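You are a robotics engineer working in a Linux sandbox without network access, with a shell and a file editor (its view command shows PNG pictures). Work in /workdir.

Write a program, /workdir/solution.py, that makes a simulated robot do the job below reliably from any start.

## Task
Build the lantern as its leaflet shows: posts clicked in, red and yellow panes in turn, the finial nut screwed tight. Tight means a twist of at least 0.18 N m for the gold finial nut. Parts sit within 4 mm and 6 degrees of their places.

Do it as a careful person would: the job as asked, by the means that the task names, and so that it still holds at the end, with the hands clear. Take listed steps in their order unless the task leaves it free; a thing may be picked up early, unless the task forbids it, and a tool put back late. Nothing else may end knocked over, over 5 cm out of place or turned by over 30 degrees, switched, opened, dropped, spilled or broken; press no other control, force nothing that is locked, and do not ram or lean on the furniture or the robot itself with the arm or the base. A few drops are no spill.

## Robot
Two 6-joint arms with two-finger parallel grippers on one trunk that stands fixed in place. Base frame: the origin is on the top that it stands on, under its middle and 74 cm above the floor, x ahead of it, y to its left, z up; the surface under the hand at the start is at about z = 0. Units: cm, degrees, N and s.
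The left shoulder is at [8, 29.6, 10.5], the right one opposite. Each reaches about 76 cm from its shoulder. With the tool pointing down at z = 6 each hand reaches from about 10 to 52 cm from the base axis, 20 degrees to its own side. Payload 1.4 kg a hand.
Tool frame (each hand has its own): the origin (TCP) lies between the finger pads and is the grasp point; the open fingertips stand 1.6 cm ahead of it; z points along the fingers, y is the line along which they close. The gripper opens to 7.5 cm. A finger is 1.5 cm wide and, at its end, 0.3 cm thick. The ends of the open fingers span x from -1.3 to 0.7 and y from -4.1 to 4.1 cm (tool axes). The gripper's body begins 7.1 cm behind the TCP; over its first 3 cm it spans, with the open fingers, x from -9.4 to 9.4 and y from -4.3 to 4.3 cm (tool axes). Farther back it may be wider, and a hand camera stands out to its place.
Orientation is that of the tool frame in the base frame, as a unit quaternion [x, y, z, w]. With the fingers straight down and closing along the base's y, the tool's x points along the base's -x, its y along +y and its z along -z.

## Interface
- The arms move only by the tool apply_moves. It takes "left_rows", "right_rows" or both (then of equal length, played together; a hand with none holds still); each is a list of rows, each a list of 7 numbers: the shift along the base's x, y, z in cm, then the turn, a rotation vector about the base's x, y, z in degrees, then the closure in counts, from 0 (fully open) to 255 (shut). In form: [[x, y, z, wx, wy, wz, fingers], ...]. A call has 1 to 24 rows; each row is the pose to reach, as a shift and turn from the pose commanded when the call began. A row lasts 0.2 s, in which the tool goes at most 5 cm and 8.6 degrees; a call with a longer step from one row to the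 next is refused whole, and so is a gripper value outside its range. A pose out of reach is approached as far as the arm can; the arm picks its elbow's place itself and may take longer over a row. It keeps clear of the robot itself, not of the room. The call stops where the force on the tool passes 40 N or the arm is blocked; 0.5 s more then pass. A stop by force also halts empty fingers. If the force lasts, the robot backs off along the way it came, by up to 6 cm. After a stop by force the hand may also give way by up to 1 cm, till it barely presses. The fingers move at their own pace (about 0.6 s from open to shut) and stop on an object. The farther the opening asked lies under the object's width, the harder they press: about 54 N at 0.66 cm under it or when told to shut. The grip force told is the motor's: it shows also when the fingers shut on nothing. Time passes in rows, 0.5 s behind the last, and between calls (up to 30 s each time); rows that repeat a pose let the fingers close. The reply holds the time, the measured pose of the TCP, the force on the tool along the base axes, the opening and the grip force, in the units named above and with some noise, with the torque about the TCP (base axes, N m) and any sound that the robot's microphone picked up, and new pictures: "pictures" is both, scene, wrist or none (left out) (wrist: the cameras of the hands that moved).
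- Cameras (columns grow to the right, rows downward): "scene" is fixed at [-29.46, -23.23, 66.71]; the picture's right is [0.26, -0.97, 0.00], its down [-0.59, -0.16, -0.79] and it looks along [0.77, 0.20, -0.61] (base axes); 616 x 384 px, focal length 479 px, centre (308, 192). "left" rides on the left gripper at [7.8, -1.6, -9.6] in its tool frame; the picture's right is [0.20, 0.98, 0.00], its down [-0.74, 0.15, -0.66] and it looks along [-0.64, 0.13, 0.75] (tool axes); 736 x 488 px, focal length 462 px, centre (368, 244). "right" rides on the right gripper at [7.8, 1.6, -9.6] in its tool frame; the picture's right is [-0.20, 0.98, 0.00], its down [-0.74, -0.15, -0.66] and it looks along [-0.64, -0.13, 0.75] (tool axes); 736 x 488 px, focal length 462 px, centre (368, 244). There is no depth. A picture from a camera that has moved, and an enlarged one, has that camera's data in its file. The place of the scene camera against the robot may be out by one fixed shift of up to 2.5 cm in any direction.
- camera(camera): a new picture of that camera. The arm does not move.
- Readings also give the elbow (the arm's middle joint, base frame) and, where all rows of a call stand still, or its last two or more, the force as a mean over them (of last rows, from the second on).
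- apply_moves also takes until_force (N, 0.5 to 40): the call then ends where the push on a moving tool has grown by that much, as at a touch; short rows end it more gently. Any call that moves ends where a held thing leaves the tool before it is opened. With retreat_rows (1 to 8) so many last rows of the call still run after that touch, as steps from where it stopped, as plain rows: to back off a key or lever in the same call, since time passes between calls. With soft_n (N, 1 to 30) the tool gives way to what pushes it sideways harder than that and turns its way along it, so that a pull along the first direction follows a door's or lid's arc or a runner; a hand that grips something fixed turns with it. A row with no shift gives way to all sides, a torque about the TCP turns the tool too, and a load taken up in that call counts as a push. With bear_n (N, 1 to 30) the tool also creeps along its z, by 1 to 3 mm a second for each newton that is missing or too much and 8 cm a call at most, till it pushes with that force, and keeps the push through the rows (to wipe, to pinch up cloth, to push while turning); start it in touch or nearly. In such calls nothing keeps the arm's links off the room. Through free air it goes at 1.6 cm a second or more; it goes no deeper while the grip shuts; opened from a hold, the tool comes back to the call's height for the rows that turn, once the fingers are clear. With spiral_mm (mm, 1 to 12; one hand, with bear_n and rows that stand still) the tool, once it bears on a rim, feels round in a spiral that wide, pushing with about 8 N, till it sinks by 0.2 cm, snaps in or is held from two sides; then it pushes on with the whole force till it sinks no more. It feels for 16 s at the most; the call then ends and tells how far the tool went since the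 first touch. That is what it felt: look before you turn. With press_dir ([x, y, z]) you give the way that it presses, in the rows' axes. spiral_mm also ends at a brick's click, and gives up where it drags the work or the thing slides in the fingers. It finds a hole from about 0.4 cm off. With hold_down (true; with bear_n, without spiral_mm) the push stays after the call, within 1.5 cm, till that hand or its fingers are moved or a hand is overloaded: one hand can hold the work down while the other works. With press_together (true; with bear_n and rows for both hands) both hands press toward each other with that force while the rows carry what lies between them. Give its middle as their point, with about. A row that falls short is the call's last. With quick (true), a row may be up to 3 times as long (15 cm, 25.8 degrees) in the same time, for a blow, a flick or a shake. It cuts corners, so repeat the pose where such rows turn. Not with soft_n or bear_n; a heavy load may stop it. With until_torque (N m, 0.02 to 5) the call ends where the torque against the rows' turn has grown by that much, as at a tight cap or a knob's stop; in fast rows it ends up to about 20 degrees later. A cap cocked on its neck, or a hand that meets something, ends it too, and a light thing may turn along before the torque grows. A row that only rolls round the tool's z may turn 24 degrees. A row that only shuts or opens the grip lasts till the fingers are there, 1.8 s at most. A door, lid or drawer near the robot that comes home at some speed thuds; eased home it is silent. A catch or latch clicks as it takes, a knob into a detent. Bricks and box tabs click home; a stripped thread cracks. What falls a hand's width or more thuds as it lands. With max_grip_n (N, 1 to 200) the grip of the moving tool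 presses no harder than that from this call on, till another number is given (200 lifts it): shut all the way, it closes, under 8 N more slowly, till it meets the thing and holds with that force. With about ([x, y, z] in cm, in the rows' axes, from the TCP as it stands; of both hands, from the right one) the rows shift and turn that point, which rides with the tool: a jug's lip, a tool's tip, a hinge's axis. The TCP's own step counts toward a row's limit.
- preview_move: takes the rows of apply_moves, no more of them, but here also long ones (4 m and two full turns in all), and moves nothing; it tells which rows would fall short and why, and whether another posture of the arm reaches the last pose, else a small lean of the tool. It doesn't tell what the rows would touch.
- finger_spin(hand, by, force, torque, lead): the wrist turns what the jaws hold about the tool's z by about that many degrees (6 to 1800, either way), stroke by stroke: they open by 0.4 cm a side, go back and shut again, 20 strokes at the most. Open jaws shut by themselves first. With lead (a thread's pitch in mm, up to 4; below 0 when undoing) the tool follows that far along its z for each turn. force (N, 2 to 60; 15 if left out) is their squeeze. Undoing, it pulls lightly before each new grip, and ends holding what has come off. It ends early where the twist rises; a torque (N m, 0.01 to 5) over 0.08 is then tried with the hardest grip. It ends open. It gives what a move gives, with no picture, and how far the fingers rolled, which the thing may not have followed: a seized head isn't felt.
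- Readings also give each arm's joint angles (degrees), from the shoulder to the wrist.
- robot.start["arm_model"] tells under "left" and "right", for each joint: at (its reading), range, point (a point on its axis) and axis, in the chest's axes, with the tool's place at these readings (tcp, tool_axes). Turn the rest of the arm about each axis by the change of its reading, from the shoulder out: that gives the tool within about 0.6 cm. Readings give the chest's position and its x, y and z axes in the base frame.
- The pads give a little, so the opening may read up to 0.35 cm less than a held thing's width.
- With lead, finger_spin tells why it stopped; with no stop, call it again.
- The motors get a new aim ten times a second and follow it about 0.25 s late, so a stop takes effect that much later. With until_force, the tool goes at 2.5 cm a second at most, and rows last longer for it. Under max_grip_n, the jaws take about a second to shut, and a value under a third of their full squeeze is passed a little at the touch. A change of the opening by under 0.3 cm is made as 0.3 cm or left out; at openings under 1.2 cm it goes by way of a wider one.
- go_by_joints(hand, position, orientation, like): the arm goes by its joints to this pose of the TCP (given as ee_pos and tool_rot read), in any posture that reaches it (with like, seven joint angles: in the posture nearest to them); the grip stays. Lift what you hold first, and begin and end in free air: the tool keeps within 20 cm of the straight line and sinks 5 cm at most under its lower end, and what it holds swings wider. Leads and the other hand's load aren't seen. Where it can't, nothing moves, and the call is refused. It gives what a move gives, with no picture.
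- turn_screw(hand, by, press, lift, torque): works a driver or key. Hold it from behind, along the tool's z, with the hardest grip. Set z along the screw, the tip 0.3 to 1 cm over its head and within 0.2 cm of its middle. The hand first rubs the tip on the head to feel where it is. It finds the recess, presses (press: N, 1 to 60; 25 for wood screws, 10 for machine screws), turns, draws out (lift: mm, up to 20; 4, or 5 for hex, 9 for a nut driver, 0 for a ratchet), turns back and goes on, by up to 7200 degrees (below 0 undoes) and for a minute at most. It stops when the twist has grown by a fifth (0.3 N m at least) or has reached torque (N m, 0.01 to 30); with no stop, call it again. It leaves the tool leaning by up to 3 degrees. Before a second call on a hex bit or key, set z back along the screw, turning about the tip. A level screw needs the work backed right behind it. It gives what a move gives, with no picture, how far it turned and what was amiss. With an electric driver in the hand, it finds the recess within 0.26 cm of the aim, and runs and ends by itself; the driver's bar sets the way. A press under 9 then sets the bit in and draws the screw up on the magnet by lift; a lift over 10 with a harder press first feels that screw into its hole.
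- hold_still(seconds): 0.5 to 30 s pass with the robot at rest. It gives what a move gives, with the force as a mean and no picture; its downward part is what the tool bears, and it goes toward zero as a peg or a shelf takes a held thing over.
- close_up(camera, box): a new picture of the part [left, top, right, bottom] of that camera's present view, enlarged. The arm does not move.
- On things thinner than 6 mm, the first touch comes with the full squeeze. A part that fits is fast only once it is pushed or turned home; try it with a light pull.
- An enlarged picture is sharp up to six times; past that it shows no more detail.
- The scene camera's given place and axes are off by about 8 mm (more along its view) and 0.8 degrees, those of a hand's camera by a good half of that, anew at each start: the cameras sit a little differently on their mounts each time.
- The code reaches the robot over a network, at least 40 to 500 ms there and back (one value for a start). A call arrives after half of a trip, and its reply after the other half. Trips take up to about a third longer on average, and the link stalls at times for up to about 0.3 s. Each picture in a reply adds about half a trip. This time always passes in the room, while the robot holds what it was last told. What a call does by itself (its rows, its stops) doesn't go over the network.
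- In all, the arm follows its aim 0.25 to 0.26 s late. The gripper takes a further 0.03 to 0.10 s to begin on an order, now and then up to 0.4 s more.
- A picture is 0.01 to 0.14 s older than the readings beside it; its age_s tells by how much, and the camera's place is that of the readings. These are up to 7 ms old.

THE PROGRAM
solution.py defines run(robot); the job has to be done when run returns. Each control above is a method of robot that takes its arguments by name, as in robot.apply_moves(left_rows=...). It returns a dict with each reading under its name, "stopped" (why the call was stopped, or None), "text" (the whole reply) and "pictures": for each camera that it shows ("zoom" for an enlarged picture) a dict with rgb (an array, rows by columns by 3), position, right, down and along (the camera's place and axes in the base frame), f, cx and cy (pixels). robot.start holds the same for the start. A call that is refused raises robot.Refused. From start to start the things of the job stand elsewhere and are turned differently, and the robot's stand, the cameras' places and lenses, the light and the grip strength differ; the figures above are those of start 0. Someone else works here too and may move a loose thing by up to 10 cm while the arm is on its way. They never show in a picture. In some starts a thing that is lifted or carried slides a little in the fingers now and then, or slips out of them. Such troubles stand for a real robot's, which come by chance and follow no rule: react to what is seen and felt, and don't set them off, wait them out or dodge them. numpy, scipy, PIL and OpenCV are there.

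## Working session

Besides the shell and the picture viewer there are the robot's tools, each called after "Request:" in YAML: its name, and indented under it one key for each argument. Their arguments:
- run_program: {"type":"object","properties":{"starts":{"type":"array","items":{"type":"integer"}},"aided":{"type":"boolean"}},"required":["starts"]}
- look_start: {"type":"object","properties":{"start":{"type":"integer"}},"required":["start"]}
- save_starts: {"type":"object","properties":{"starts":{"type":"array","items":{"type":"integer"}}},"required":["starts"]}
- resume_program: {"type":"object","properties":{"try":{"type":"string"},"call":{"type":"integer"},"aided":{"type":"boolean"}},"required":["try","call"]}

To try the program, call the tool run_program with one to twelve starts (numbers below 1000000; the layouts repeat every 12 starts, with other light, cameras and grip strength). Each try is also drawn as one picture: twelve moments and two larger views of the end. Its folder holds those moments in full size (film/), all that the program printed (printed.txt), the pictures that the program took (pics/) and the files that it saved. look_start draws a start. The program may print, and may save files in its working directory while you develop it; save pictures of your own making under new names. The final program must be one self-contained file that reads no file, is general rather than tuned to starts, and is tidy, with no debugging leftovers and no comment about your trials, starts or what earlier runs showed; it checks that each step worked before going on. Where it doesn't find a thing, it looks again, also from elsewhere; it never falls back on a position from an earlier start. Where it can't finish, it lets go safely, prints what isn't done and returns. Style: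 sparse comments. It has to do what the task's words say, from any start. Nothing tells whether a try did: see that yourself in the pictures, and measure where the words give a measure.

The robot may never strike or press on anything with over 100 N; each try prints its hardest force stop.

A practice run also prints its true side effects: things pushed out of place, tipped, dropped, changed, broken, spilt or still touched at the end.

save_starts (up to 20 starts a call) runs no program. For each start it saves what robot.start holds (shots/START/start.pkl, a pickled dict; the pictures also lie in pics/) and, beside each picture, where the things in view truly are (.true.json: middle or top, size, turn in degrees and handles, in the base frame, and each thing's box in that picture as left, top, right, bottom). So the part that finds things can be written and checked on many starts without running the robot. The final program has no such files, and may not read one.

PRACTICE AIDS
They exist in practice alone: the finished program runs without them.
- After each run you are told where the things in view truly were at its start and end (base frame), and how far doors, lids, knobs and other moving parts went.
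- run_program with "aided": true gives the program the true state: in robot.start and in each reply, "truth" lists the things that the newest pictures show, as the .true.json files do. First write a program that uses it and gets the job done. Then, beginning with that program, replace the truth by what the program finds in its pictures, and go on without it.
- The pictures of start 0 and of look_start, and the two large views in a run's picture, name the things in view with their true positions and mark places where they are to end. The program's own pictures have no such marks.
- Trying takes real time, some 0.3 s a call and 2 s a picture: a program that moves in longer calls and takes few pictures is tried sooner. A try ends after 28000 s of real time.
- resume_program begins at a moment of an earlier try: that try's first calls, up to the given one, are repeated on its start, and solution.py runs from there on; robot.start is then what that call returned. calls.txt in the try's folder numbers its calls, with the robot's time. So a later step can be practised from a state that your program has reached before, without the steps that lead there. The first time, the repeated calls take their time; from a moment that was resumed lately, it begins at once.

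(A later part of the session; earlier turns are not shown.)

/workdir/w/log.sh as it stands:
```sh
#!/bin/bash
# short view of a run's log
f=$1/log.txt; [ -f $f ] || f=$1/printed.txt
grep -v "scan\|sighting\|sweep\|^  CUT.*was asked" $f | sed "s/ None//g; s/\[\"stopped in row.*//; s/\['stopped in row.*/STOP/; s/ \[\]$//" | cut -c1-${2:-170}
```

View /tmp/m.png

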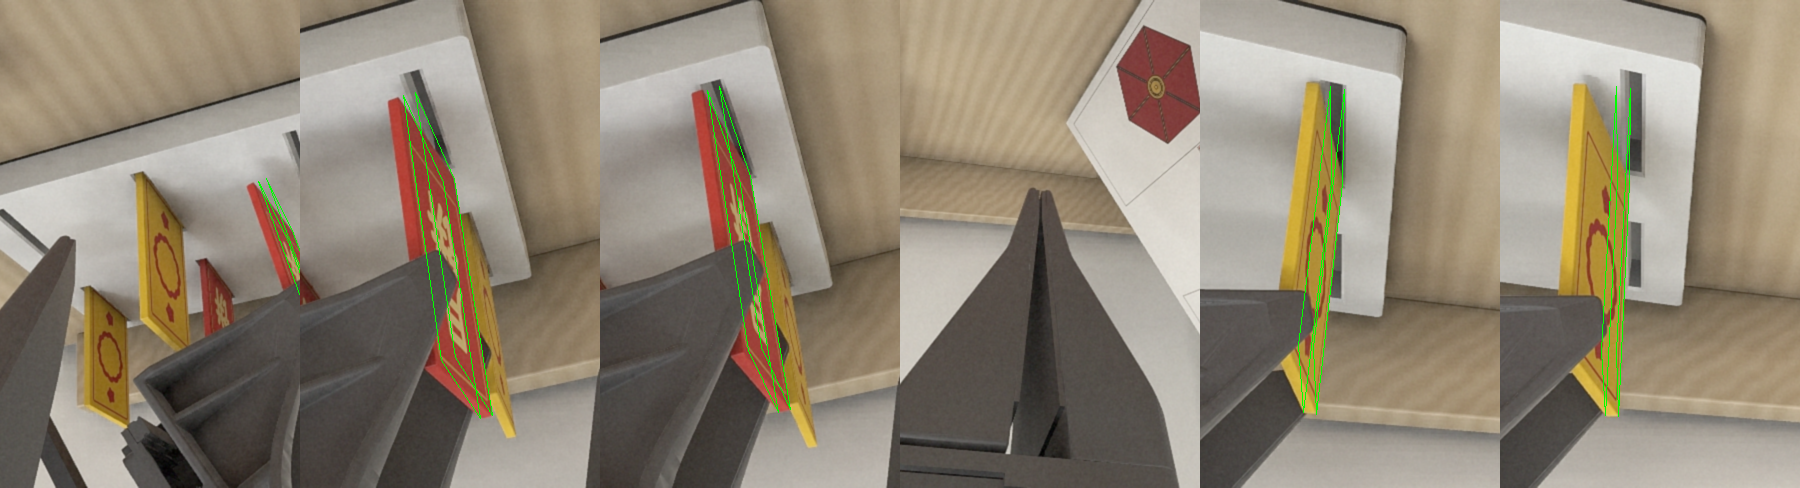

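```bash
cd /workdir; for s in 26 28; do w/log.sh runs/060_start$s 200 | sed -n '/DROP roof/,/DROP nut/p' | grep -v "review\|touch\|print\|heap" | cut -c1-200 | head -34; done; w/log.sh runs/060_start25 200 | grep -B5 -A6 "red is not seen" | grep -v "review\|touch\|print\|heap\|seat " | cut -c1-160 | head -40
```

```text
DROP roof [40.5 -2.8 19.9]
Setback: test drop roof
  seat roof [20.51 -8.34  9.85] 0.056207066178825454
FOUND roof [39.3 -5.5 -0. ] tilt 0 head -29
CHECKPOINT 1004 t=1761
ROOF  [20.5 -8.3  9.8] 12.1 right lean 20.0 20.0
  [1007] glance roof: 0.95:41 all 0.95:41 palm(4.5,0.4) roof(0.4,0.0)
  [1009] fix roof: 0.94:192 all 0.94:192 palm(4.3,0.3) roof(0.4,0.0)
  [1012] fix roof: 0.91:217 all 0.91:217 palm(0.3,0.1) roof(0.1,0.1)
  [1015] closed right lag [-1.7 -0.2  0.3] F [-0.3  0.5  1.4] tq [-0.11  0.04 -0.07] w 3.6
  watch 421 11.1 [[16. 22. 19.]] [-27.  -9. 117.  73. -59.  40.]
  [1021] fix base: 0.00:0/0.85:215 all 0.85:215 | 0.62:155/0.69:127 all 0.78:572 palm(2.6,0.3) palm(1.9,0.3) roof(0.5,0.0) base(0.2,0.2)
  [1026] fix base: 0.00:0/0.86:215 all 0.86:215 | 0.62:145/0.71:153 all 0.79:587 | 0.62:145/0.71:153 all 0.79:587 palm(1.0,0.1) palm(1.0,0.2) roof(0.0,0.1) base(0.3,0.0)
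  miss [0.11 0.12] ([0.3, -0.4, 0.2], [20.2, -7.9, 16.1], -114.0, 0) ([0.3, -0.5, -0.1], [20.2, -7.9, 7.2], -54.0, 0)
  [1029] lower 2.8 at [0.   0.   2.89] right lag [-0.1 -1.3  2.6] F [0.7 2.3 0.9] tq [-0.08  0.01 -0.04] w 3.57
  [1030] lower -0.1 at [-0.02  0.07  2.51] right lag [0. 0. 0.] F [-1.9 -1.1 -4.1] tq [ 0.04 -0.06 -0.02] w 3.45 
  [1036] fix base: 1.00:2 all 0.87:184 | 0.66:123 all 0.73:403 palm(2.0,0.2) palm(1.4,0.3) base(0.3,0.0)
  confirm roof [  0.78 335.72] 0.16 8.6 ([0.3, -0.4, 0.1], [20.2, -7.9, 11.7], -110.0, 0)
Setback: the roof does not sit right
CHECKPOINT 1059 t=1883
ROOF  [20.5 -8.3  9.8] 12.6 right lean 15.0 15.0
  [1062] fix base: 0.00:0 all 0.89:187 palm(2.8,0.1) base(0.3,0.1)
  [1065] fix base: 0.00:0 all 0.85:224 palm(0.1,0.0) base(0.1,0.0)
  [1068] closed right lag [-1.8 -0.5  0.4] F [-1.  -1.6  2.3] tq [0.   0.1  0.01] w 3.71
  watch 454 11.6 [[ 6. 19. 28.]] [-37. -31. 118.  67. -43. -19.]
  [1074] fix base: 0.00:0/0.87:214 all 0.87:214 | 0.74:121/0.86:161 all 0.83:501 palm(0.8,0.2) palm(1.2,0.3) roof(0.7,0.1) base(0.2,0.1)
  [1079] fix base: 0.00:0/0.88:214 all 0.88:214 | 0.70:112/0.86:161 all 0.82:480 | 0.70:112/0.87:161 all 0.82:480 palm(0.4,0.1) palm(0.4,0.0) roof(0.1,0.1) base(0.2,0.0)
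  miss [0.09 0.08] ([0.2, -0.3, 0.2], [20.3, -8.1, 16.1], -114.0, 0) ([0.3, -0.4, -0.1], [20.2, -7.9, 7.2], -54.0, 0)
  [1082] lower 2.8 at [0.01 0.08 2.85] right lag [ 0.2 -1.2 -0.6] F [1.4 3.2 1.5] tq [-0.04  0.02  0.03] w 3.71
  [1083] lower -0.1 at [-0.  -0.   2.6] right lag [0. 0. 0.] F [-1.4 -3.2  1. ] tq [-0.02 -0.02 -0.05] w 3.71 
  CUT right 1084 q [ 57.  -8. 107.  64.   4. -11.] tcp [20.28 -8.4  14.12] cam [ 14.24 -16.91  21.37] elbow [5.1, -31.31, 36.7] F [ 0.2 -0.4  2. ] ["right joints allow a turn about the tool's z of: [1
  [1088] fix base: 0.00:0 all 0.85:189 | 0.70:101 all 0.84:368 palm(0.5,0.1) palm(0.3,0.0) base(0.1,0.0)
  confirm roof [  0.89 373.14] 0.16 0.9 ([0.3, -0.3, 0.1], [20.2, -8.0, 11.7], -113.0, 0)
CHECKPOINT 1088 t=1921
DROP roof [48.7 -8.9 13.3]
Setback: test drop roof
  seat roof [ 23.15 -10.86   9.81] 0.07416658921572589
FOUND roof [48.7 -9.2 -0. ] tilt 0 head -12
CHECKPOINT 1186 t=2038
ROOF  [ 23.1 -10.9   9.8] 12.2 right lean 20.0 20.0
  [1189] glance roof: 0.97:105 all 0.97:105 palm(2.7,0.3) roof(0.2,0.0)
  [1191] fix roof: 0.94:186 all 0.94:186 palm(3.4,0.2) roof(0.2,0.0)
  [1194] fix roof: 0.88:216 all 0.88:216 palm(0.7,0.0) roof(0.3,0.1)
  [1199] closed right lag [-0.1 -1.1  3.3] F [5.2 2.7 4.4] tq [-0.11  0.07 -0.05] w 3.6
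  watch 531 12.4 [[10. 17. 33.]] [-31. -19. 104.  72. -49. -23.]
  [1205] fix base: 0.00:0/0.87:204 all 0.87:204 | 0.63:115/0.82:170 all 0.78:528 palm(2.5,0.7) palm(3.5,0.2) roof(0.5,0.2) base(0.0,0.2)
  [1211] fix base: 0.00:0/0.87:204 all 0.87:204 | 0.74:92/0.86:150 all 0.81:408 | 0.72:118/0.86:210 all 0.79:557 palm(0.6,0.1) palm(0.7,0.1) roof(0.1,0.1) base(0.3,0.1)
  miss [0.06 0.03] ([-0.2, -0.2, 0.1], [23.4, -10.6, 16.1], -86.0, 0) ([-0.3, -0.4, -0.1], [23.4, -10.5, 7.2], 94.0, 0)
  [1212] lower 2.8 at [0.02 0.01 2.88] right lag [-0.7 -1.8  2.6] F [1.4 1.9 1.9] tq [-0.04 -0.01  0.01] w 3.6
  [1213] lower -0.1 at [0.18 0.13 0.11] right lag [ 1.  -0.6  4.3] F [1.5 1.3 4.2] tq [ 0.01  0.1  -0.14] w 3.49
  [1217] fix base: 0.00:1 all 0.84:178 | 0.73:84 all 0.82:317 palm(0.4,0.1) palm(0.6,0.3) base(0.1,0.0)
  confirm roof [  0.87 361.47] 0.18 8.4 ([-0.2, -0.3, 0.1], [23.4, -10.5, 11.7], -82.0, 0)
Setback: the roof does not sit right
CHECKPOINT 1243 t=2139
ROOF  [ 23.  -10.9   9.8] 13.4 right lean 20.0 20.0
  [1246] fix base: 0.00:0 all 0.89:174 palm(3.4,0.3) base(0.3,0.0)
  [1248] fix base: 0.00:0 all 0.84:197 palm(0.5,0.0) base(0.2,0.0)
  [1251] closed right lag [-1.   1.3  1.8] F [-3.5 -1.   4.3] tq [ 0.04  0.07 -0.02] w 3.71
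  watch 506 12.7 [[11. 16. 27.]] [-31. -16. 122.  54. -64. -26.]
  [1257] fix base: 0.00:0/0.86:197 all 0.86:197 | 0.66:109/0.81:176 all 0.79:515 palm(2.5,0.5) palm(2.6,0.3) roof(0.6,0.3) base(0.4,0.1)
  [1263] fix base: 0.00:0/0.86:199 all 0.86:199 | 0.68:100/0.84:173 all 0.80:462 | 0.68:100/0.84:173 all 0.80:462 palm(0.6,0.2) palm(0.2,0.1) roof(0.1,0.0) base(0.3,0.0)
  miss [0.1  0.43] ([-0.2, -0.4, 0.0], [23.3, -10.6, 16.2], -86.0, 0) ([-0.3, -0.4, -0.2], [23.4, -10.5, 7.2], 94.0, 0)
  [1266] lower 2.8 at [0.11 0.07 2.98] right lag [ 0.6 -0.9  0.5] F [2.3 2.2 1. ] tq [-0.01  0.04 -0.01] w 3.71
  [1267] lower -0.1 at [-0.04  0.02  0.04] right lag [ 0.1 -0.7  1.5] F [2.6 2.1 4.3] tq [-0.08  0.26  0.01] w 3.71
  [1271] fix base: 0.00:0 all 0.91:178 | 0.73:79 all 0.83:278 palm(0.6,0.1) palm(0.6,0.1) base(0.1,0.0)
  confirm roof [  0.9  344.33] 0.05 1.2 ([-0.3, -0.3, -0.1], [23.3, -10.6, 11.7], -86.0, 0)
CHECKPOINT 1271 t=2172
NUT DETOUR [ 46. -18.   0.] 7.0 right lean 39.0 34.0
FOUND red [ 36.8 -37.5   2. ] tilt 89 head -162 ([36.2, -38.1, 2.2], -73.0, 90)
CHECKPOINT 706 t=1187
RED DETOUR [40.  0.  0.] -3.0 right lean 24.0 25.0
  [710] fix red: 1.00:54 all 1.00:54 palm(1.4,0.2) red(1.2,0.2)
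  [713] fix red: 0.00:0 all 0.00:0 palm(0.0,0.0) red(0.0,0.0)
Setback: the red is not seen where it was
--
CHECKPOINT 738 t=1268
RED DETOUR [26.  6.  0.] -2.9 right lean 24.0 25.0
  [741] glance red: 1.00:40 all 1.00:40 palm(1.1,0.1) red(0.7,0.2)
  [743] fix red: 1.00:35 all 1.00:35 palm(0.9,0.1) red(0.6,0.0)
  [746] fix red: 0.00:0 all 0.00:0 palm(0.0,0.0) red(0.0,0.0)
Setback: the red is not seen where it was
--
CHECKPOINT 772 t=1359
RED DETOUR [26.  6.  0.] -3.0 right lean 19.0 20.0
  [775] glance red: 1.00:29 all 1.00:29 palm(1.9,0.2) red(1.5,0.0)
  [777] fix red: 1.00:58 all 1.00:58 palm(1.8,0.1) red(1.6,0.2)
  [780] fix red: 0.00:0 all 0.00:0 palm(0.0,0.0) red(0.0,0.0)
Setback: the red is not seen where it was
--
CHECKPOINT 861 t=1579
RED DETOUR [40.  0.  0.] 0.2 right lean 19.0 20.0
  [864] glance red: 1.00:42 all 1.00:42 palm(2.0,0.1) red(1.8,0.1)
  [866] fix red: 1.00:68 all 1.00:68 palm(2.0,0.2) red(2.0,0.0)
  [869] fix red: 0.00:0 all 0.00:0 palm(0.0,0.0) red(0.0,0.0)
Setback: the red is not seen where it was
```

```bash
cd /workdir && ls src w | head -150 && wc -l src/*.py && diff -r w/src_bak19 src
```

```text
src:
a_kin.py
b_shapes.py
c_vision.py
d_arm.py
e_find.py
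e_plan.py
f_survey.py
g_job.py
h_run.py

w:
__pycache__
a.png
aid.py
b.png
base0.py
body.pkl
build.sh
cal.py
dev.py
dry_a.txt
dry_b.txt
dry_c.txt
dry_d.txt
dumpl.py
e1.py
e2.py
e3.py
e4.py
e5.py
ed.py
err.pkl
exp_base.py
f_job_old.py
final.py
final_v1.py
g_x+.png
g_x+f.png
g_x-.png
g_x-s.png
g_y+.png
g_y+f.png
grid.py
kin.py
layout_table.py
layouts.py
lib.py
lint.py
log.sh
m.png
m0.png
m1.png
m2.png
mont.py
o1.txt
o2.txt
old
phys.py
prof.py
r.sh
rect.py
rect2.py
route10.pkl
route11_0.pkl
route11_1.pkl
route11_2.pkl
route8.pkl
route8_0.pkl
route8_1.pkl
route8_2.pkl
route8_3.pkl
src_bak10
src_bak11
src_bak12
src_bak13
src_bak14
src_bak15
src_bak16
src_bak17
src_bak18
src_bak19
src_bak5
src_bak6
src_bak7
src_bak8
src_bak9
src_ctx3
state.py
sum.sh
t1.py
t10.py
t11.py
t12.py
t13.py
t14.py
t15.py
t16.py
t17.py
t18.py
t19.py
t2.py
t20.py
t21.py
t22.py
t23.py
t24.py
t25.py
t26.py
t27.py
t28.py
t29.py
t3.py
t30.py
t31.py
t32.py
t33.py
t34.py
t35.py
t36.py
t37.py
t38.py
t39.py
t4.py
t40.py
t41.py
t42.py
t43.py
t44.py
t45.py
t46.py
t5.py
t50.py
t51.py
t52.py
t53.py
t54.py
t55.py
t56.py
t6.py
t60.py
t61.py
t62.py
t63.py
t64.py
t65.py
t66.py
t67.py
t68.py
t69.py
   143 src/a_kin.py
    91 src/b_shapes.py
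   309 src/c_vision.py
   462 src/d_arm.py
   168 src/e_find.py
   260 src/e_plan.py
   291 src/f_survey.py
   584 src/g_job.py
    11 src/h_run.py
  2319 total
diff -r w/src_bak19/f_survey.py src/f_survey.py
126c126
<         if self.begun and kind in LYING:
---
>         if self.begun and kind in TURNS:
diff -r w/src_bak19/g_job.py src/g_job.py
30,31c30,32
<     for sway, slide in [*product((4, -4, 13, -13), [0]), *product((0, -9, 9, -18, 18), (0, -0.7, 0.7, -1.4, 1.4, -2))]:
<         part.T = pose(R=ry(sway)) @ start @ pose((0, 0, slide))
---
>     for sway, slide, deeper in [*product((4, -4, 13, -13), [0], [0]), *product((0, -9, 9), [0], (-0.5, 0.5)),
>                                 *product((0, -9, 9, -18, 18), (0, -0.7, 0.7, -1.4, 1.4, -2), [0])]:
>         part.T = pose((0, 0, deeper), ry(sway)) @ start @ pose((0, 0, slide))
297c298,299
<             if not arm.nudge((*miss[:2] / 2, -0.2)) or arm.lag() - lag > 0.45 or height() < z + 0.15:
---
>             bears = not arm.nudge((*miss[:2] / 2, -0.2)) or arm.force[2] > 14
>             if bears or arm.lag() - lag > 0.45 or height() < z + 0.15:
300c302
<         return height() < z + 0.35
---
>         return not bears and height() < z + 0.35
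```

```bash
cd /workdir && cat src/g_job.py
```

```text
# ----------------------------------------------------------------- handling

# Points that the watching hand should see, from the mouth of each seat.
SIGHTS = {"post": [(0, 0, 0.2), (0, 0, 0.9), (0, 0, 2), (0, 0, 5)], "ring": [(0, 0, -6), (0, 0, -0.5), (0, 0, 0.5), (0, 0, 2)],
          "red": [(x, 0, z) for x in (-2.2, 2.2) for z in (0.3, 1, 4, 8)], "nut": [(0, 0, z) for z in (-0.4, 0.5, 1.5, 3)],
          "roof": [(0, 0, -7), *lathe([(1.5, 10)], 6), *lathe([(-11, 10)], 3)]}
SIGHTS["yellow"] = SIGHTS["red"]
IN_GRIP_PUSH, THUMB_PUSH, TWIST, PITCH = 26, 40, 0.3, 0.125
ASIDE = 0.17 * np.array([(0, 0), (1, 0), (-1, 0), (0, 1), (0, -1), (2, 0), (-2, 0), (1, 1), (-1, -1), (1, -1), (-1, 1)])


def in_grip(part, askew=0.7):
    """What is known of a part's pose in the fingers: it can slide and swing between them, but a pane stays square to them."""
    T = part.T.copy()
    if part.kind in PRINT:
        T = pose(R=expm(np.cross(T[:3, :3] @ np.round(T[1, :3]), (0, 1, 0)))) @ T
    A = np.kron(np.eye(2), T[:3, :3])
    cov = np.linalg.inv(A.T @ spread([0.2, 0.04, 0.2], [askew, 0.5, askew]) @ A)
    about, pinch = T[1, :3], inv(T)[:3, 3]
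    sway = rad(3) * np.r_[np.cross(pinch, about), about]
    cov[5, 5] += rad(4) ** 2 * (part.kind == "roof")
    return T, np.linalg.inv(cov + np.outer(sway, sway))


def trace_slide(fit, part):
    """A new fit for a part that has slid or swung far in the fingers, if there is a clearly better one; else the old."""
    start, poses, tried = fit.free[part][0], [node.T for node in fit.nodes], []
    for sway, slide, deeper in [*product((4, -4, 13, -13), [0], [0]), *product((0, -9, 9), [0], (-0.5, 0.5)),
                                *product((0, -9, 9, -18, 18), (0, -0.7, 0.7, -1.4, 1.4, -2), [0])]:
        part.T = pose((0, 0, deeper), ry(sway)) @ start @ pose((0, 0, slide))
        alone = Fit([(view, [part]) for view, _ in fit.looks], {part: in_grip(part, 0.1)}, fit.things)
        share, length = alone.refine((0.5, 0.25)).support()
        tried.append((share * length / (length + 8), part.T))
    part.T = max(tried, key=lambda trial: trial[0])[1]
    new = Fit(fit.looks, {**fit.free, part: in_grip(part)}, fit.things).refine((0.25, 0.15))
    if new.support([part])[0] > fit.support([part])[0] + 0.09:
        return new
    for node, T in zip(fit.nodes, poses):
        node.T = T
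    return fit


class Job:
    def __init__(self, robot):
        self.robot, self.room = robot, Room(robot)
        self.survey, self.base, self.steps, self.plan = Survey(self.room), None, [], None
        self.fumbles = self.retries = 0

    def fix(self, arms, anchor, cm, loose=None, glance=False):
        """Looks with these hands and refines their poses, the anchor's and those of the parts on it or in a hand."""
        family = self.room.family(anchor)
        held = [arm.held for arm in arms if arm.held]
        free = {arm.hand: (arm.hand.T.copy(), spread(0.4 * cm, 0.6 * cm)) for arm in arms}
        free.update({part: in_grip(part) for part in held})
        free.update({part: (part.rest, spread(0.3, 4) if part is loose else spread(0.1, 1)) for part in family if part.parent})
        free[anchor] = resting(anchor, 0.4 * cm, 12 * cm) if anchor.kind == "nut" or anchor.axis[2] < 0.9 else resting(anchor, 0.15, 0.6)
        views = [arm.look(extent(family + held, 1.5)) for arm in arms]
        close = [arm.look(extent(held, 1)) for arm in arms if held and not arm.held and cm <= 0.5]
        fit = Fit([(view, family + held) for view in views + close], free, self.room.in_sight())
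        before = {node: node.T for node in free}
        keep(self, fit)  #D
        coarse = Fit([(view, family) for view in views], free, fit.things)
        fit.best_of(lambda: fit.refine([c for c in (1.2, 0.8, 0.5) if c <= cm] + [0.25, 0.15]),
                    lambda: coarse.rough(1.5 * cm) and fit.refine())
        for part in held:
            if fit.support([part])[0] < (0.9 if part.kind in PRINT else 0.6) and not glance:
                old = fit  #D
                fit = trace_slide(fit, part)
                print("  slid", np.round([old.support([part])[0], fit.support([part])[0]], 2), np.round(apart(before[part], part.T), 1)) if fit is not old else 0  #D
        report(self, fit, ("glance " if glance else "fix ") + anchor.kind)  #D
        (share, length), least = fit.support(family), 0.55 if cm > 0.5 else 0.45
        wrong = any(s < least - 0.1 and n > 25 for s, n in (fit.support(family, view) for view in views))
        if glance or wrong or share < least or length < 15:
            for node, T in before.items():
                node.T = T
            if wrong or not glance:
                raise Trouble(f"the {anchor.kind} is not seen where it was")
        for arm in arms:
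            arm.trust()
        return fit

    def glance(self, arm, anchor):
        """A check on the way that the anchor is still there."""
        return lambda: arm.sees(arm.hand.T, extent([anchor])).any() and self.fix([arm], anchor, 1.2, glance=True)

    def vantage(self, arm, work, q, points):
        """Rates postures q of the other arm for watching the points while this arm goes through the postures work."""
        other = self.room.other(arm)
        T, gap = other.true(q)[0], other.clearance(q, 7.5, beside=[*work, arm.q])
        eye = (T @ other.camera.T)[:, :3, 3]
        shut, wide = other.sees(T, points), other.sees(T, points, True)
        shown = np.where((wide.sum(1) > shut.sum(1))[:, None], wide, shut)
        sight = points + unit(eye[:, None] - points)[:, None] * np.arange(1, 22, 0.4)[:, None, None]
        B, r = arm.balls(work[-1:], cargo=False)
        coarse = sight[:, ::2]
        shown &= (cdist(coarse.reshape(-1, 3), B[0]) > r + 0.2).all(1).reshape(coarse.shape[:3]).all(1)
        for thing in self.room.things:
            if arm.hand not in thing.chain() and norm(thing.place - points[0]) < 30:
                shown &= (gap_to(thing, sight) > 0.1).all(1) | (gap_to(thing, points) < 0)
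        way, across = unit(points.mean(0) - eye), arm.true(work[-1])[0][:3, 1]
        score = (8 * shown.mean(1) + 4 * np.minimum(np.abs(way @ across), 0.8) - norm(points.mean(0) - eye, axis=1) / 20
                 - 2 * np.abs(way[:, 2] + 0.55) + np.minimum(gap, 3.5) / 2 + np.minimum(other.lowest(q), 16) / 5
                 - 2 * np.maximum(np.abs(q[:, 0]) - 1, 0))
        return score - (gap < 2) * (14 - 3 * gap), gap > 1.8

    def watch(self, arm, anchor, points, poses):
        """Sets the other hand where its camera sees the points while this one works at the poses, if there is a way."""
        other, work = self.room.other(arm), arm.solve(np.array(poses))[0]
        q = other.lookouts(points.mean(0))
        q = np.r_[other.q[None], q[np.argsort(-other.clearance(q, 7.5, beside=work[-1:]))[:200]]]
        score, safe = self.vantage(arm, work, q, points)
        for scatter in (0.2, 0.15, 0.1):
            more = np.repeat(q[np.argsort(-score)[:15]], 10, 0) + other.random.normal(0, scatter, (150, 6))
            more = np.clip(more, *EASY)
            q, score, safe = (np.concatenate(x) for x in zip((q, score, safe), (more, *self.vantage(arm, work, more, points))))
        order = np.argsort(-score)
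        T = other.true(q[order[safe[order]]])[0]
        print("  watch", len(T), score.max().round(1), (T[:1] @ other.camera.T)[:, :3, 3].round(), deg(q[order[0]]).round())  #D
        there = other.travel_to_one(T, self.glance(other, anchor))
        if there and other.sees(other.hand.T, points, True).sum() > other.sees(other.hand.T, points).sum():
            other.jaws(7.5)
        return there

    def spares(self, planner, many=False):
        kind = planner.part.kind
        if kind in ("ring", "roof", "nut"):
            return planner.table_seats(many)
        free = [seat for seat in self.room.seats if seat.takes(planner.part)]
        slots = [seat.twin() for seat in free if seat.holder is self.base and many and kind != "post"]
        flat = planner.table_seats(many) if planner.part.parent is None else []
        return slots + flat + [seat for seat in free if seat.holder is not self.base]

    def best_move(self, parts, seat):
        """Of these parts the one to take for the seat, and the plan for its next move; or None."""
        planners = [Planner(self.room, part) for part in parts]
        plans = [planner.direct(seat) for planner in planners]
        for many in (False, True):
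            for k, planner in enumerate(planners if max((plan.score for plan in plans), default=0) < 2 else []):
                plan = planner.detour(seat, self.spares(planner, many))
                if plan and plan.score - 3 > plans[k].score:
                    plans[k] = plan._replace(score=plan.score - 3)
        moves = [(part, plan) for part, plan in zip(parts, plans) if plan.score > -np.inf]
        return max(moves, key=lambda move: move[1].score, default=None)

    def choose(self, seat):
        """The next move for this seat. Parts that lie about or are at a stopover come before those in the racks.

        A part on the table that the fingers can't get at is first shoved into the open; then there is no move yet.
        A slot that no pane can be brought to gets one from another slot.
        """
        parts = [part for part in self.room.of(seat.kind) if part not in [s.part for s in self.steps]]
        about = [part for part in parts if part.parent in (None, self.base)]
        move = self.best_move(about, seat) if self.fumbles < 3 else None
        self.fumbles %= 3
        if not move and any(self.shove(part) for part in about if part.parent is None):
            return None
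        move = move or self.best_move([part for part in parts if part not in about], seat)
        if not move and parts and seat.kind in PRINT:
            move = self.best_move([s.part for s in self.steps if s.kind == seat.kind and s.part], seat)
        if not move:
            raise Trouble(f"no way to grasp the {seat.kind} and bring it in" if parts else f"no {seat.kind} is to be seen")
        return move

    def shove(self, part):
        """Pushes a part toward open table with the shut fingertips; tells whether there was a way to."""
        push = Planner(self.room, part).shove()
        if not push:
            return False
        arm, T, shift = push
        print("SHOVE", part.kind, arm.name, T[:3, 3], shift)  #D
        self.park(self.room.other(arm))
        arm.jaws(0)
        arm.travel(backed(shifted(T, 0.4 * UP), 5))
        if arm.slide(shifted(T, 0.8 * UP), 0.8, until_force=20):
            arm.settle(shifted(T, 0.6 * UP), 0.15, 2)
            self.touch(arm, lambda d=(0, 0, 0): shifted(T, d), 0)
            arm.nudge(max(arm.lag() - 0.1, 0) * UP)
            arm.nudge(shift, 0.5, until_force=20)
            show(arm, f"shoved {(arm.hand.T - T)[:3, 3].round(1)}")  #D
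        part.T = shifted(part.T, (arm.hand.T - T)[:3, 3] * (1, 1, 0))
        arm.slide(shifted(arm.hand.T, 3 * UP - 0.7 * unit(shift)))
        self.room.lose(part)
        self.look_over()
        return True

    def look_over(self):
        self.park(*self.room.arms)
        self.survey.review()

    def onward(self, arm, seats):
        """A new plan for the part that is already in the hand: into one of these seats, a spare one, or onto the table.

        The more often this grasp has failed, the sooner the part is put down.
        """
        planner, self.retries = Planner(self.room, arm.held), self.retries + 1
        choices = seats, self.spares(planner), self.spares(planner, True), planner.table_seats(True, (30, 60, 90))
        for seats in choices[3 if self.retries > 3 else self.retries // 3:]:
            plans = [planner.as_held(arm, self.plan.hold, s) for s in seats if not s.part]
            if plans and max(plan.score for plan in plans) > -np.inf:
                return max(plans, key=lambda plan: plan.score)
        raise Trouble(f"no place to bring the {arm.held.kind} to")

    def approach(self, part, plan):
        """Brings the open hand before the part, whose frame is first turned into the like one that the plan means."""
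        arm, anchor, spin = plan.arm, part.chain()[-1], inv(part.world()) @ plan.pick @ inv(plan.grasp)
        part.T, part.rest = part.T @ spin, part.rest @ spin
        self.park(self.room.other(arm))
        arm.jaws(plan.hold.opening)
        arm.travel(backed(plan.pick, 5), self.glance(arm, anchor))
        self.fix([arm], anchor, 1.2)
        if arm.solve(np.array([backed(part.world() @ plan.grasp, cm) for cm in (0, 1.5)]))[1].min() < 1:
            raise Trouble(f"the {part.kind} lies otherwise than planned")

    def grasp(self, part, plan):
        arm, hold, goal = plan.arm, plan.hold, lambda d=(0, 0, 0): shifted(part.world() @ plan.grasp, d)
        self.approach(part, plan)
        try:
            if not (arm.slide(backed(goal(), 1.5)) and arm.settle(backed(goal(), 1.5), 0.15, 1)):
                raise Trouble(f"the hand was stopped near the {part.kind}")
            seen = self.fix([arm], part.chain()[-1], 0.5).support([part])[0]
            feels = bool(hold.low) and not part.parent
            T = goal(feels * (0.7 - hold.low) * UP)
            if not ((part.parent or arm.nudge(T[:3, 3] - arm.hand.place, 0.3, until_force=25)) and arm.settle(T, 0.1, 3)):
                self.fumbles = 3
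                raise Trouble(f"the hand was stopped at the {part.kind}")
            if feels:
                self.touch(arm, goal, hold.low)
            if arm.lag() > 0.5:
                arm.nudge((arm.lag() - 0.2) * UP)
            arm.jaws(0, max_grip_n=hold.grip)
            show(arm, "closed")  #D
            if not max(hold.width - 0.5, 0.15) < arm.width < hold.width + 0.4:
                if seen < 0.4:
                    self.room.lose(part)
                raise Trouble(f"the fingers did not get the {part.kind}")
        except Trouble:
            self.withdraw(plan)
            raise

    def take(self, part, plan):
        arm = plan.arm
        self.fumbles += 1
        self.grasp(part, plan)
        self.fumbles = self.retries = 0
        self.room.unseat(part)
        part.attach(arm.hand)
        part.T[1, 3] -= apply(part.T, (0, 0, plan.hold.height))[1]
        arm.held, arm.span = part, arm.width
        arm.nudge((0, 0, 3), 0.7)

    def withdraw(self, plan):
        plan.arm.jaws(plan.hold.opening)
        plan.arm.slide(backed(plan.arm.hand.T, 5))

    def aim(self, part, plan):
        """A function that gives the tool's pose with the part at a shift from its seat."""
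        seat = plan.seat
        now = inv(seat.node.world()) @ plan.place @ part.T
        wanted = min(seat.poses, key=lambda T: apart(T, now)[1])
        if seat.holder and TURNS[part.kind] > 6:
            wanted = wanted @ pose(R=rz(heading((inv(wanted) @ now)[:3, 0])))
        return lambda d=(0, 0, 0): shifted(seat.node.world() @ wanted @ inv(part.T), d)

    def sight(self, arm, holder, cm):
        """Both hands look at the held part and at where it is to go."""
< truncated lines 268-280 >
...T, goal(over))[1] < 2:
                break
        aside = rz(heading(arm.hand.place - self.room.other(arm).camera.place))[:, :2] @ aside
        arm.steady(goal(over + aside))
        return lambda d=(0, 0, 0): goal(aside + d)

    def lower(self, arm, goal, z, step=0.4, **options):
        """Lowers the part to z over its seat; tells whether it followed."""
        force = arm.force[2]
        ran = arm.nudge(goal((0, 0, z))[:3, 3] - arm.hand.place, step, **options)
        show(arm, f"lower {z:.1f} at {(arm.hand.T - goal())[:3, 3].round(2)}")  #D
        return ran and (arm.hand.T - goal())[2, 3] - z < (0.45 if arm.force[2] - force < 4 else 0.28)

    def creep(self, arm, goal, z):
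        """Like lower, but in small steps that each steer the part's foot back over its seat."""
        foot, lag, height = arm.held.T[:3, 3], arm.lag(), lambda: (arm.hand.T - goal())[2, 3]
        for _ in range(8):
            miss = apply(arm.to_read(goal()), foot) - apply(arm.reading, foot)
            bears = not arm.nudge((*miss[:2] / 2, -0.2)) or arm.force[2] > 14
            if bears or arm.lag() - lag > 0.45 or height() < z + 0.15:
                break
        show(arm, f"creep {z:.1f} at {(arm.hand.T - goal())[:3, 3].round(2)}")  #D
        return not bears and height() < z + 0.35

    def seek(self, arm, goal):
        """Feels round for the rod with a part that hangs on it, for as long as the part sinks; tells whether it is down."""
        heights = [np.inf, (arm.hand.T - goal())[2, 3]]
        while 0.5 < heights[-1] < heights[-2] - 0.5:
            arm.play([arm.command] * 2, bear_n=10, spiral_mm=4, press_dir=[0, 0, -1])
            show(arm, f"seek at {(arm.hand.T - goal())[:3, 3].round(2)}")  #D
            arm.command = arm.reading.copy()
            heights.append((arm.hand.T - goal())[2, 3])
        return heights[-1] < 0.5

    def enter(self, plan, goal):
        """Lowers the part into its seat. After a miss it aims aside, first along the watching camera's sight."""
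        arm, seat = plan.arm, plan.seat
        arm.clicked = False
        for aside in ASIDE * (1.7 if seat.kind == "roof" else 1):
            aimed, within = self.hover(plan, goal, aside), max(seat.mouth - 0.8, 0)
            if self.creep(arm, aimed, within) if seat.kind in PRINT else self.lower(arm, aimed, within, 0.3):
                for z in (1, -0.05) if seat.kind == "ring" else (-0.05,):
                    self.lower(arm, aimed, z, 0.5, until_force=18)
            if (arm.hand.T - goal())[2, 3] < 0.5 or seat.kind == "roof" and self.seek(arm, goal):
                return aimed()
            arm.slide(goal(seat.shifts()[-1]), 0.5)
        raise Trouble(f"the {seat.kind} does not go in")

    def press(self, arm, T, most):
        """Presses straight down over the pose T till a click is heard, and eases off."""
        for _ in range(16):
            if arm.clicked or arm.force[2] > most or arm.hand.place[2] < T[2, 3] - 0.5:
                break
            ran = arm.settle(pose((*T[:2, 3], arm.hand.place[2] - 0.3), T[:3, :3]), 0, 1)
            show(arm, f"press at {(arm.hand.T - T)[:3, 3].round(2)} {apart(arm.hand.T, T)[1]:.1f}")  #D
            if not ran:
                break
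        arm.slide(arm.hand.T, 0.5)

    def thumb(self, arm, post):
        """Presses a post home with the shut fingertips."""
        back = arm.hand.T
        tip = apply(pose(R=back[:3, :3]), [(-0.4, 0, 1.4), (0.65, 0, 1.4)])
        goal = lambda z: pose(apply(post.world(), (0, 0, 9 + z)) - tip[np.argmin(tip[:, 2])], back[:3, :3])
        arm.jaws(0, max_grip_n=200)
        arm.slide(goal(1.2))
        arm.settle(goal(0.6), 0.08)
        arm.clicked = False
        self.press(arm, goal(0), THUMB_PUSH)
        arm.slide(goal(1.2), 0.5)
        arm.slide(back)

    def let_go(self, plan, T, loose=False):
        """Notes that the part is now in its seat, at T."""
        part, plan.arm.held = plan.arm.held, None
        part.parent, part.T, plan.seat.part, plan.seat.loose = None, T, part, loose
        part.attach(plan.seat.holder)
        part.rest = part.T.copy()

    def confirm(self, plan):
        """Sees that the part sits in its seat."""
        seat, part = plan.seat, plan.seat.part
        fit = self.fix([plan.arm, self.room.other(plan.arm)], seat.holder, 0.8, loose=part)
        middle = (0, 0, BULK[part.kind][-1][3] / 2)
        cm, degrees = norm(apply(part.T, middle) - apply(part.rest, middle)), angle(part.axis, UP)
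        if part.kind == "roof":
            degrees = 2 * apart(part.T, part.rest)[1]
        print("  confirm", part.kind, np.round(fit.support([part]), 2), round(cm, 2), round(degrees, 1), true_of(self, part))  #D
        if fit.support([part])[0] < 0.45 or cm > 0.6 or degrees > 8:
            if fit.support([part])[0] < 0.6:
                self.room.lose(part)
            seat.part, part.rest = None, part.T.copy()
            raise Trouble(f"the {part.kind} does not sit right")

    def set_down(self, part, plan):
        arm, seat, goal = plan.arm, plan.seat, self.aim(part, plan)
        self.park(self.room.other(arm))
        arm.travel(goal(seat.shifts()[0]))
        if arm.slide(goal(seat.shifts()[-1]), 0.5, until_force=20):
            self.lower(arm, goal, -0.15, 0.3)
        self.let_go(plan, goal() @ part.T if seat.settled is None else seat.node.world() @ seat.settled)
        self.withdraw(plan)

    def put(self, part, plan):
        arm, seat, goal = plan.arm, plan.seat, self.aim(part, plan)
        if not seat.holder:
            return self.set_down(part, plan)
        points = apply(seat.node.world(), np.array(SIGHTS[part.kind]) + (0, 0, seat.mouth))
        poses = [backed(goal(), 5), *(move @ goal() for move in seat.moves()), goal((0, 0, seat.mouth))]
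        self.park(self.room.other(arm))
        arm.travel(goal(seat.shifts()[0]), self.glance(arm, seat.holder))
        if not self.watch(arm, seat.holder, points, poses):
            arm.park()
            self.watch(arm, seat.holder, points, poses)
            arm.travel(goal(seat.shifts()[0]))
        self.sight(arm, seat.holder, 1.2)
        clicks = part.kind == "post" and seat.holder is self.base
        try:
            for d in seat.shifts()[:-1]:
                arm.settle(goal(d), 0.2, 2)
            if part.kind == "nut":
                return self.thread(plan, goal)
            home = self.enter(plan, goal)
            if clicks:
                self.press(arm, home, IN_GRIP_PUSH)
        except Trouble:
            if arm.held:
                for d in seat.shifts()[::-1]:
                    arm.slide(goal(d), 0.8)
            raise
        self.let_go(plan, goal() @ part.T, clicks and not arm.clicked)
        self.withdraw(plan)
        self.confirm(plan)

    def touch(self, arm, goal, below=0.2):
        """Lowers the tool toward the goal till it bears on something; gives its pose there."""
        lag, force, height = arm.lag(), arm.force[2], lambda: (arm.hand.T - goal())[2, 3]
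        for _ in range(14):
            ran = arm.settle(goal((0, 0, height() - 0.15)), 0, 1)
            show(arm, f"touch {(arm.hand.T - goal())[:3, 3].round(2)}")  #D
            if not ran or arm.lag() - lag > 0.3 or arm.force[2] > max(force, 2) + 9 or height() < -below:
                break
        return goal((0, 0, height()))

    def stroke_ends(self, arm, T, centre):
        """How far the hand can turn from the pose T about the rod, clockwise and back."""
        q, room = arm.solve(orbit(T, centre, np.arange(-130, 131, 5)))
        ok = (room > 5) & (np.abs(q[:, 4]) < 1.2) & (arm.clearance(q, 4.6, False, self.room.family(self.base)) > 0.5)
        on, back = (5 * np.argmin(np.r_[side, False]) for side in (ok[25::-1], ok[27:]))
        on = min(on, max(65, 130 - back))
        return -on, min(back, 130 - on)

    def thread(self, plan, goal):
        """Starts the nut on the rod, and tries with a light pull whether it has caught."""
        arm, nut = plan.arm, plan.arm.held
        for aside in ASIDE:
            aimed = self.hover(plan, goal, aside)
            arm.nudge((0, 0, 0.4))
            free, T = arm.lag(), self.touch(arm, aimed)
            centre = (T @ nut.T)[:3, 3]
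            end, start = self.stroke_ends(arm, T, centre)
            end = max(end, -FIRST_TURN)
            arm.swing(shifted(T, -0.2 * UP), centre, end, until_torque=TWIST)
            show(arm, f"first turn {end} {start} free {free:.2f}")  #D
            arm.slide(shifted(orbit(T, centre, end), 0.5 * UP))
            show(arm, "pull")  #D
            if arm.lag() < free - 0.17:
                arm.slide(orbit(T, centre, end))
                self.let_go(plan, orbit(T, centre, end) @ nut.T, True)
                return self.screw(plan, T)
            arm.swing(shifted(T, 0.5 * UP), centre, min(start, 30))
            arm.swing(shifted(T, 0.8 * UP), centre, 0)
        raise Trouble("the nut does not catch on the thread")

    def tighten(self, arm, T, centre, end, friction):
        """Turns the nut on in small steps; tells whether its twist, less the joints' friction, came up to TWIST."""
        for degrees in np.arange(arm.turned(T) - 2, end - 5, -2)[:12]:
            arm.play([arm.to_read(orbit(T, centre, degrees))] * 2)
            show(arm, f"tighten {degrees:.0f} {friction:.2f}")  #D
            if arm.torque[2] - friction > TWIST:
                print(f"The nut's twist is {arm.torque[2] - friction:.2f} N m.")
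                return True
        return False

    def screw(self, plan, T):
        """Screws the nut tight in strokes from the tool pose T. It bears down a little, so that the base does not turn along."""
        arm, seat, nut = plan.arm, plan.seat, plan.seat.part
        centre, top, turned, friction, tight = nut.place, nut.T[2, 3], 0, [0.1], False
        other = self.room.other(arm)
        level = T = shifted(T, (centre[2] + plan.hold.height - apply(T, (0, 0, 1.2))[2]) * UP)
        arm.jaws(plan.hold.opening)
        try:
            other.travel_to_one(other.parking()[None])
            end, start = self.stroke_ends(arm, T, centre)
            print("  strokes", end, start, centre)  #D
            while not tight:
                if turned > 9 * 360 or start - end < 40:
                    raise Trouble("the nut does not come tight")
                nut.T[2, 3] = nut.rest[2, 3] = max(top - turned / 360 * PITCH, NUT_SEAT)
                level = shifted(T, (max(nut.T[2, 3], min(top, NUT_SEAT + 0.35)) - top) * UP)
                arm.swing(level, centre, start)
                arm.settle(orbit(level, centre, start), 0.1, 1)
                arm.jaws(0, max_grip_n=plan.hold.grip)
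                bearing = shifted(level, -0.3 * UP)
                ran = 2.1 < arm.width < 3.1 and arm.swing(bearing, centre, end, until_torque=0.22)
                show(arm, f"turn {start - arm.turned(T):.0f} {turned:.0f}")  #D
                if not 2.1 < arm.width < 3.1:
                    raise Trouble("the nut is not between the fingers")
                if ran and arm.torque[2] < np.median(friction) + 0.15:
                    friction.append(arm.torque[2])
                else:
                    tight = self.tighten(arm, bearing, centre, end, np.median(friction))
                    peek(self, "tightened")  #D
                turned += max(start - arm.turned(T), 20)
                arm.jaws(plan.hold.opening)
        finally:
            arm.jaws(plan.hold.opening)
            arm.swing(level, centre, 0)
            self.withdraw(plan)
        nut.T[2, 3] = nut.rest[2, 3] = NUT_SEAT
        seat.loose = False
        self.confirm(plan)

    def secure(self, seat):
        """Comes back to a post that has not clicked, or to a nut that is not tight."""
        part = seat.part
        self.plan = plan = Planner(self.room, part).in_place(seat)
        if plan.score == -np.inf:
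            raise Trouble(f"no way to get at the {part.kind}")
        if part.kind == "nut":
            self.grasp(part, plan)
            return self.screw(plan, plan.arm.hand.T)
        self.approach(part, plan)
        for _ in range(2):
            self.thumb(plan.arm, part)
            seat.loose = not plan.arm.clicked
            self.confirm(plan)
            if not seat.loose:
                return
        print("A post was pressed hard, but no click was heard.")
        seat.loose = False

    def park(self, *arms):
        """Parks these arms; if one finds no way, the other arm makes room first."""
        for arm in arms:
            try:
                arm.park()
            except Trouble:
                self.room.other(arm).make_room()
                arm.park()

    def open_seats(self):
        return [seat for seat in self.steps if not seat.part or seat.loose]

    def advance(self, seat):
        """One move toward filling this seat."""
        part = self.plan and self.plan.arm.held
        if part:
            self.plan = self.onward(self.plan.arm, [seat] if self.plan.hold.use == "final" and part.kind == seat.kind else [])
        elif seat.part:
            return self.secure(seat)
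        else:
            move = self.choose(seat)
            if not move:
                return
            part, self.plan = move
            tell_plan(self, seat)  #D
            self.take(part, self.plan)
        self.put(part, self.plan)

    def build(self):
        """Goes through the leaflet. After a setback, and at the end, it looks everything over."""
        self.base = self.base or self.survey.begin()
        self.steps = self.steps or lantern_seats(self.base, self.room.arms)
        self.room.seats += [s for s in self.steps if s not in self.room.seats]
        moves, unsure = Counter(), False
        while unsure or self.open_seats():
            seat = next(iter(self.open_seats()), None)
            moves[seat] += 1
            if moves[seat] > 24:
                raise Trouble("too many setbacks")
            try:
                if unsure:
                    self.look_over()
                    unsure = False
                else:
                    checkpoint(self)  #D
                    self.room.whim = np.clip(0.4 * (moves[seat] - 3), 0, 2)
                    self.advance(seat)
                    unsure = not self.open_seats()
            except (Trouble, ValueError, self.robot.Refused) as trouble:
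                traceback.print_exc() if not isinstance(trouble, Trouble) else 0  #D
                print("Setback:", trouble)
                unsure = True

    def leave(self):
        """Sets down what a hand still holds, and takes the hands clear."""
        for _ in range(3):
            try:
                if self.plan and self.plan.arm.held:
                    self.plan = self.onward(self.plan.arm, [])
                    self.put(self.plan.arm.held, self.plan)
                return self.park(*self.room.arms)
            except (Trouble, ValueError, self.robot.Refused) as trouble:
                print("Setback:", trouble)
```

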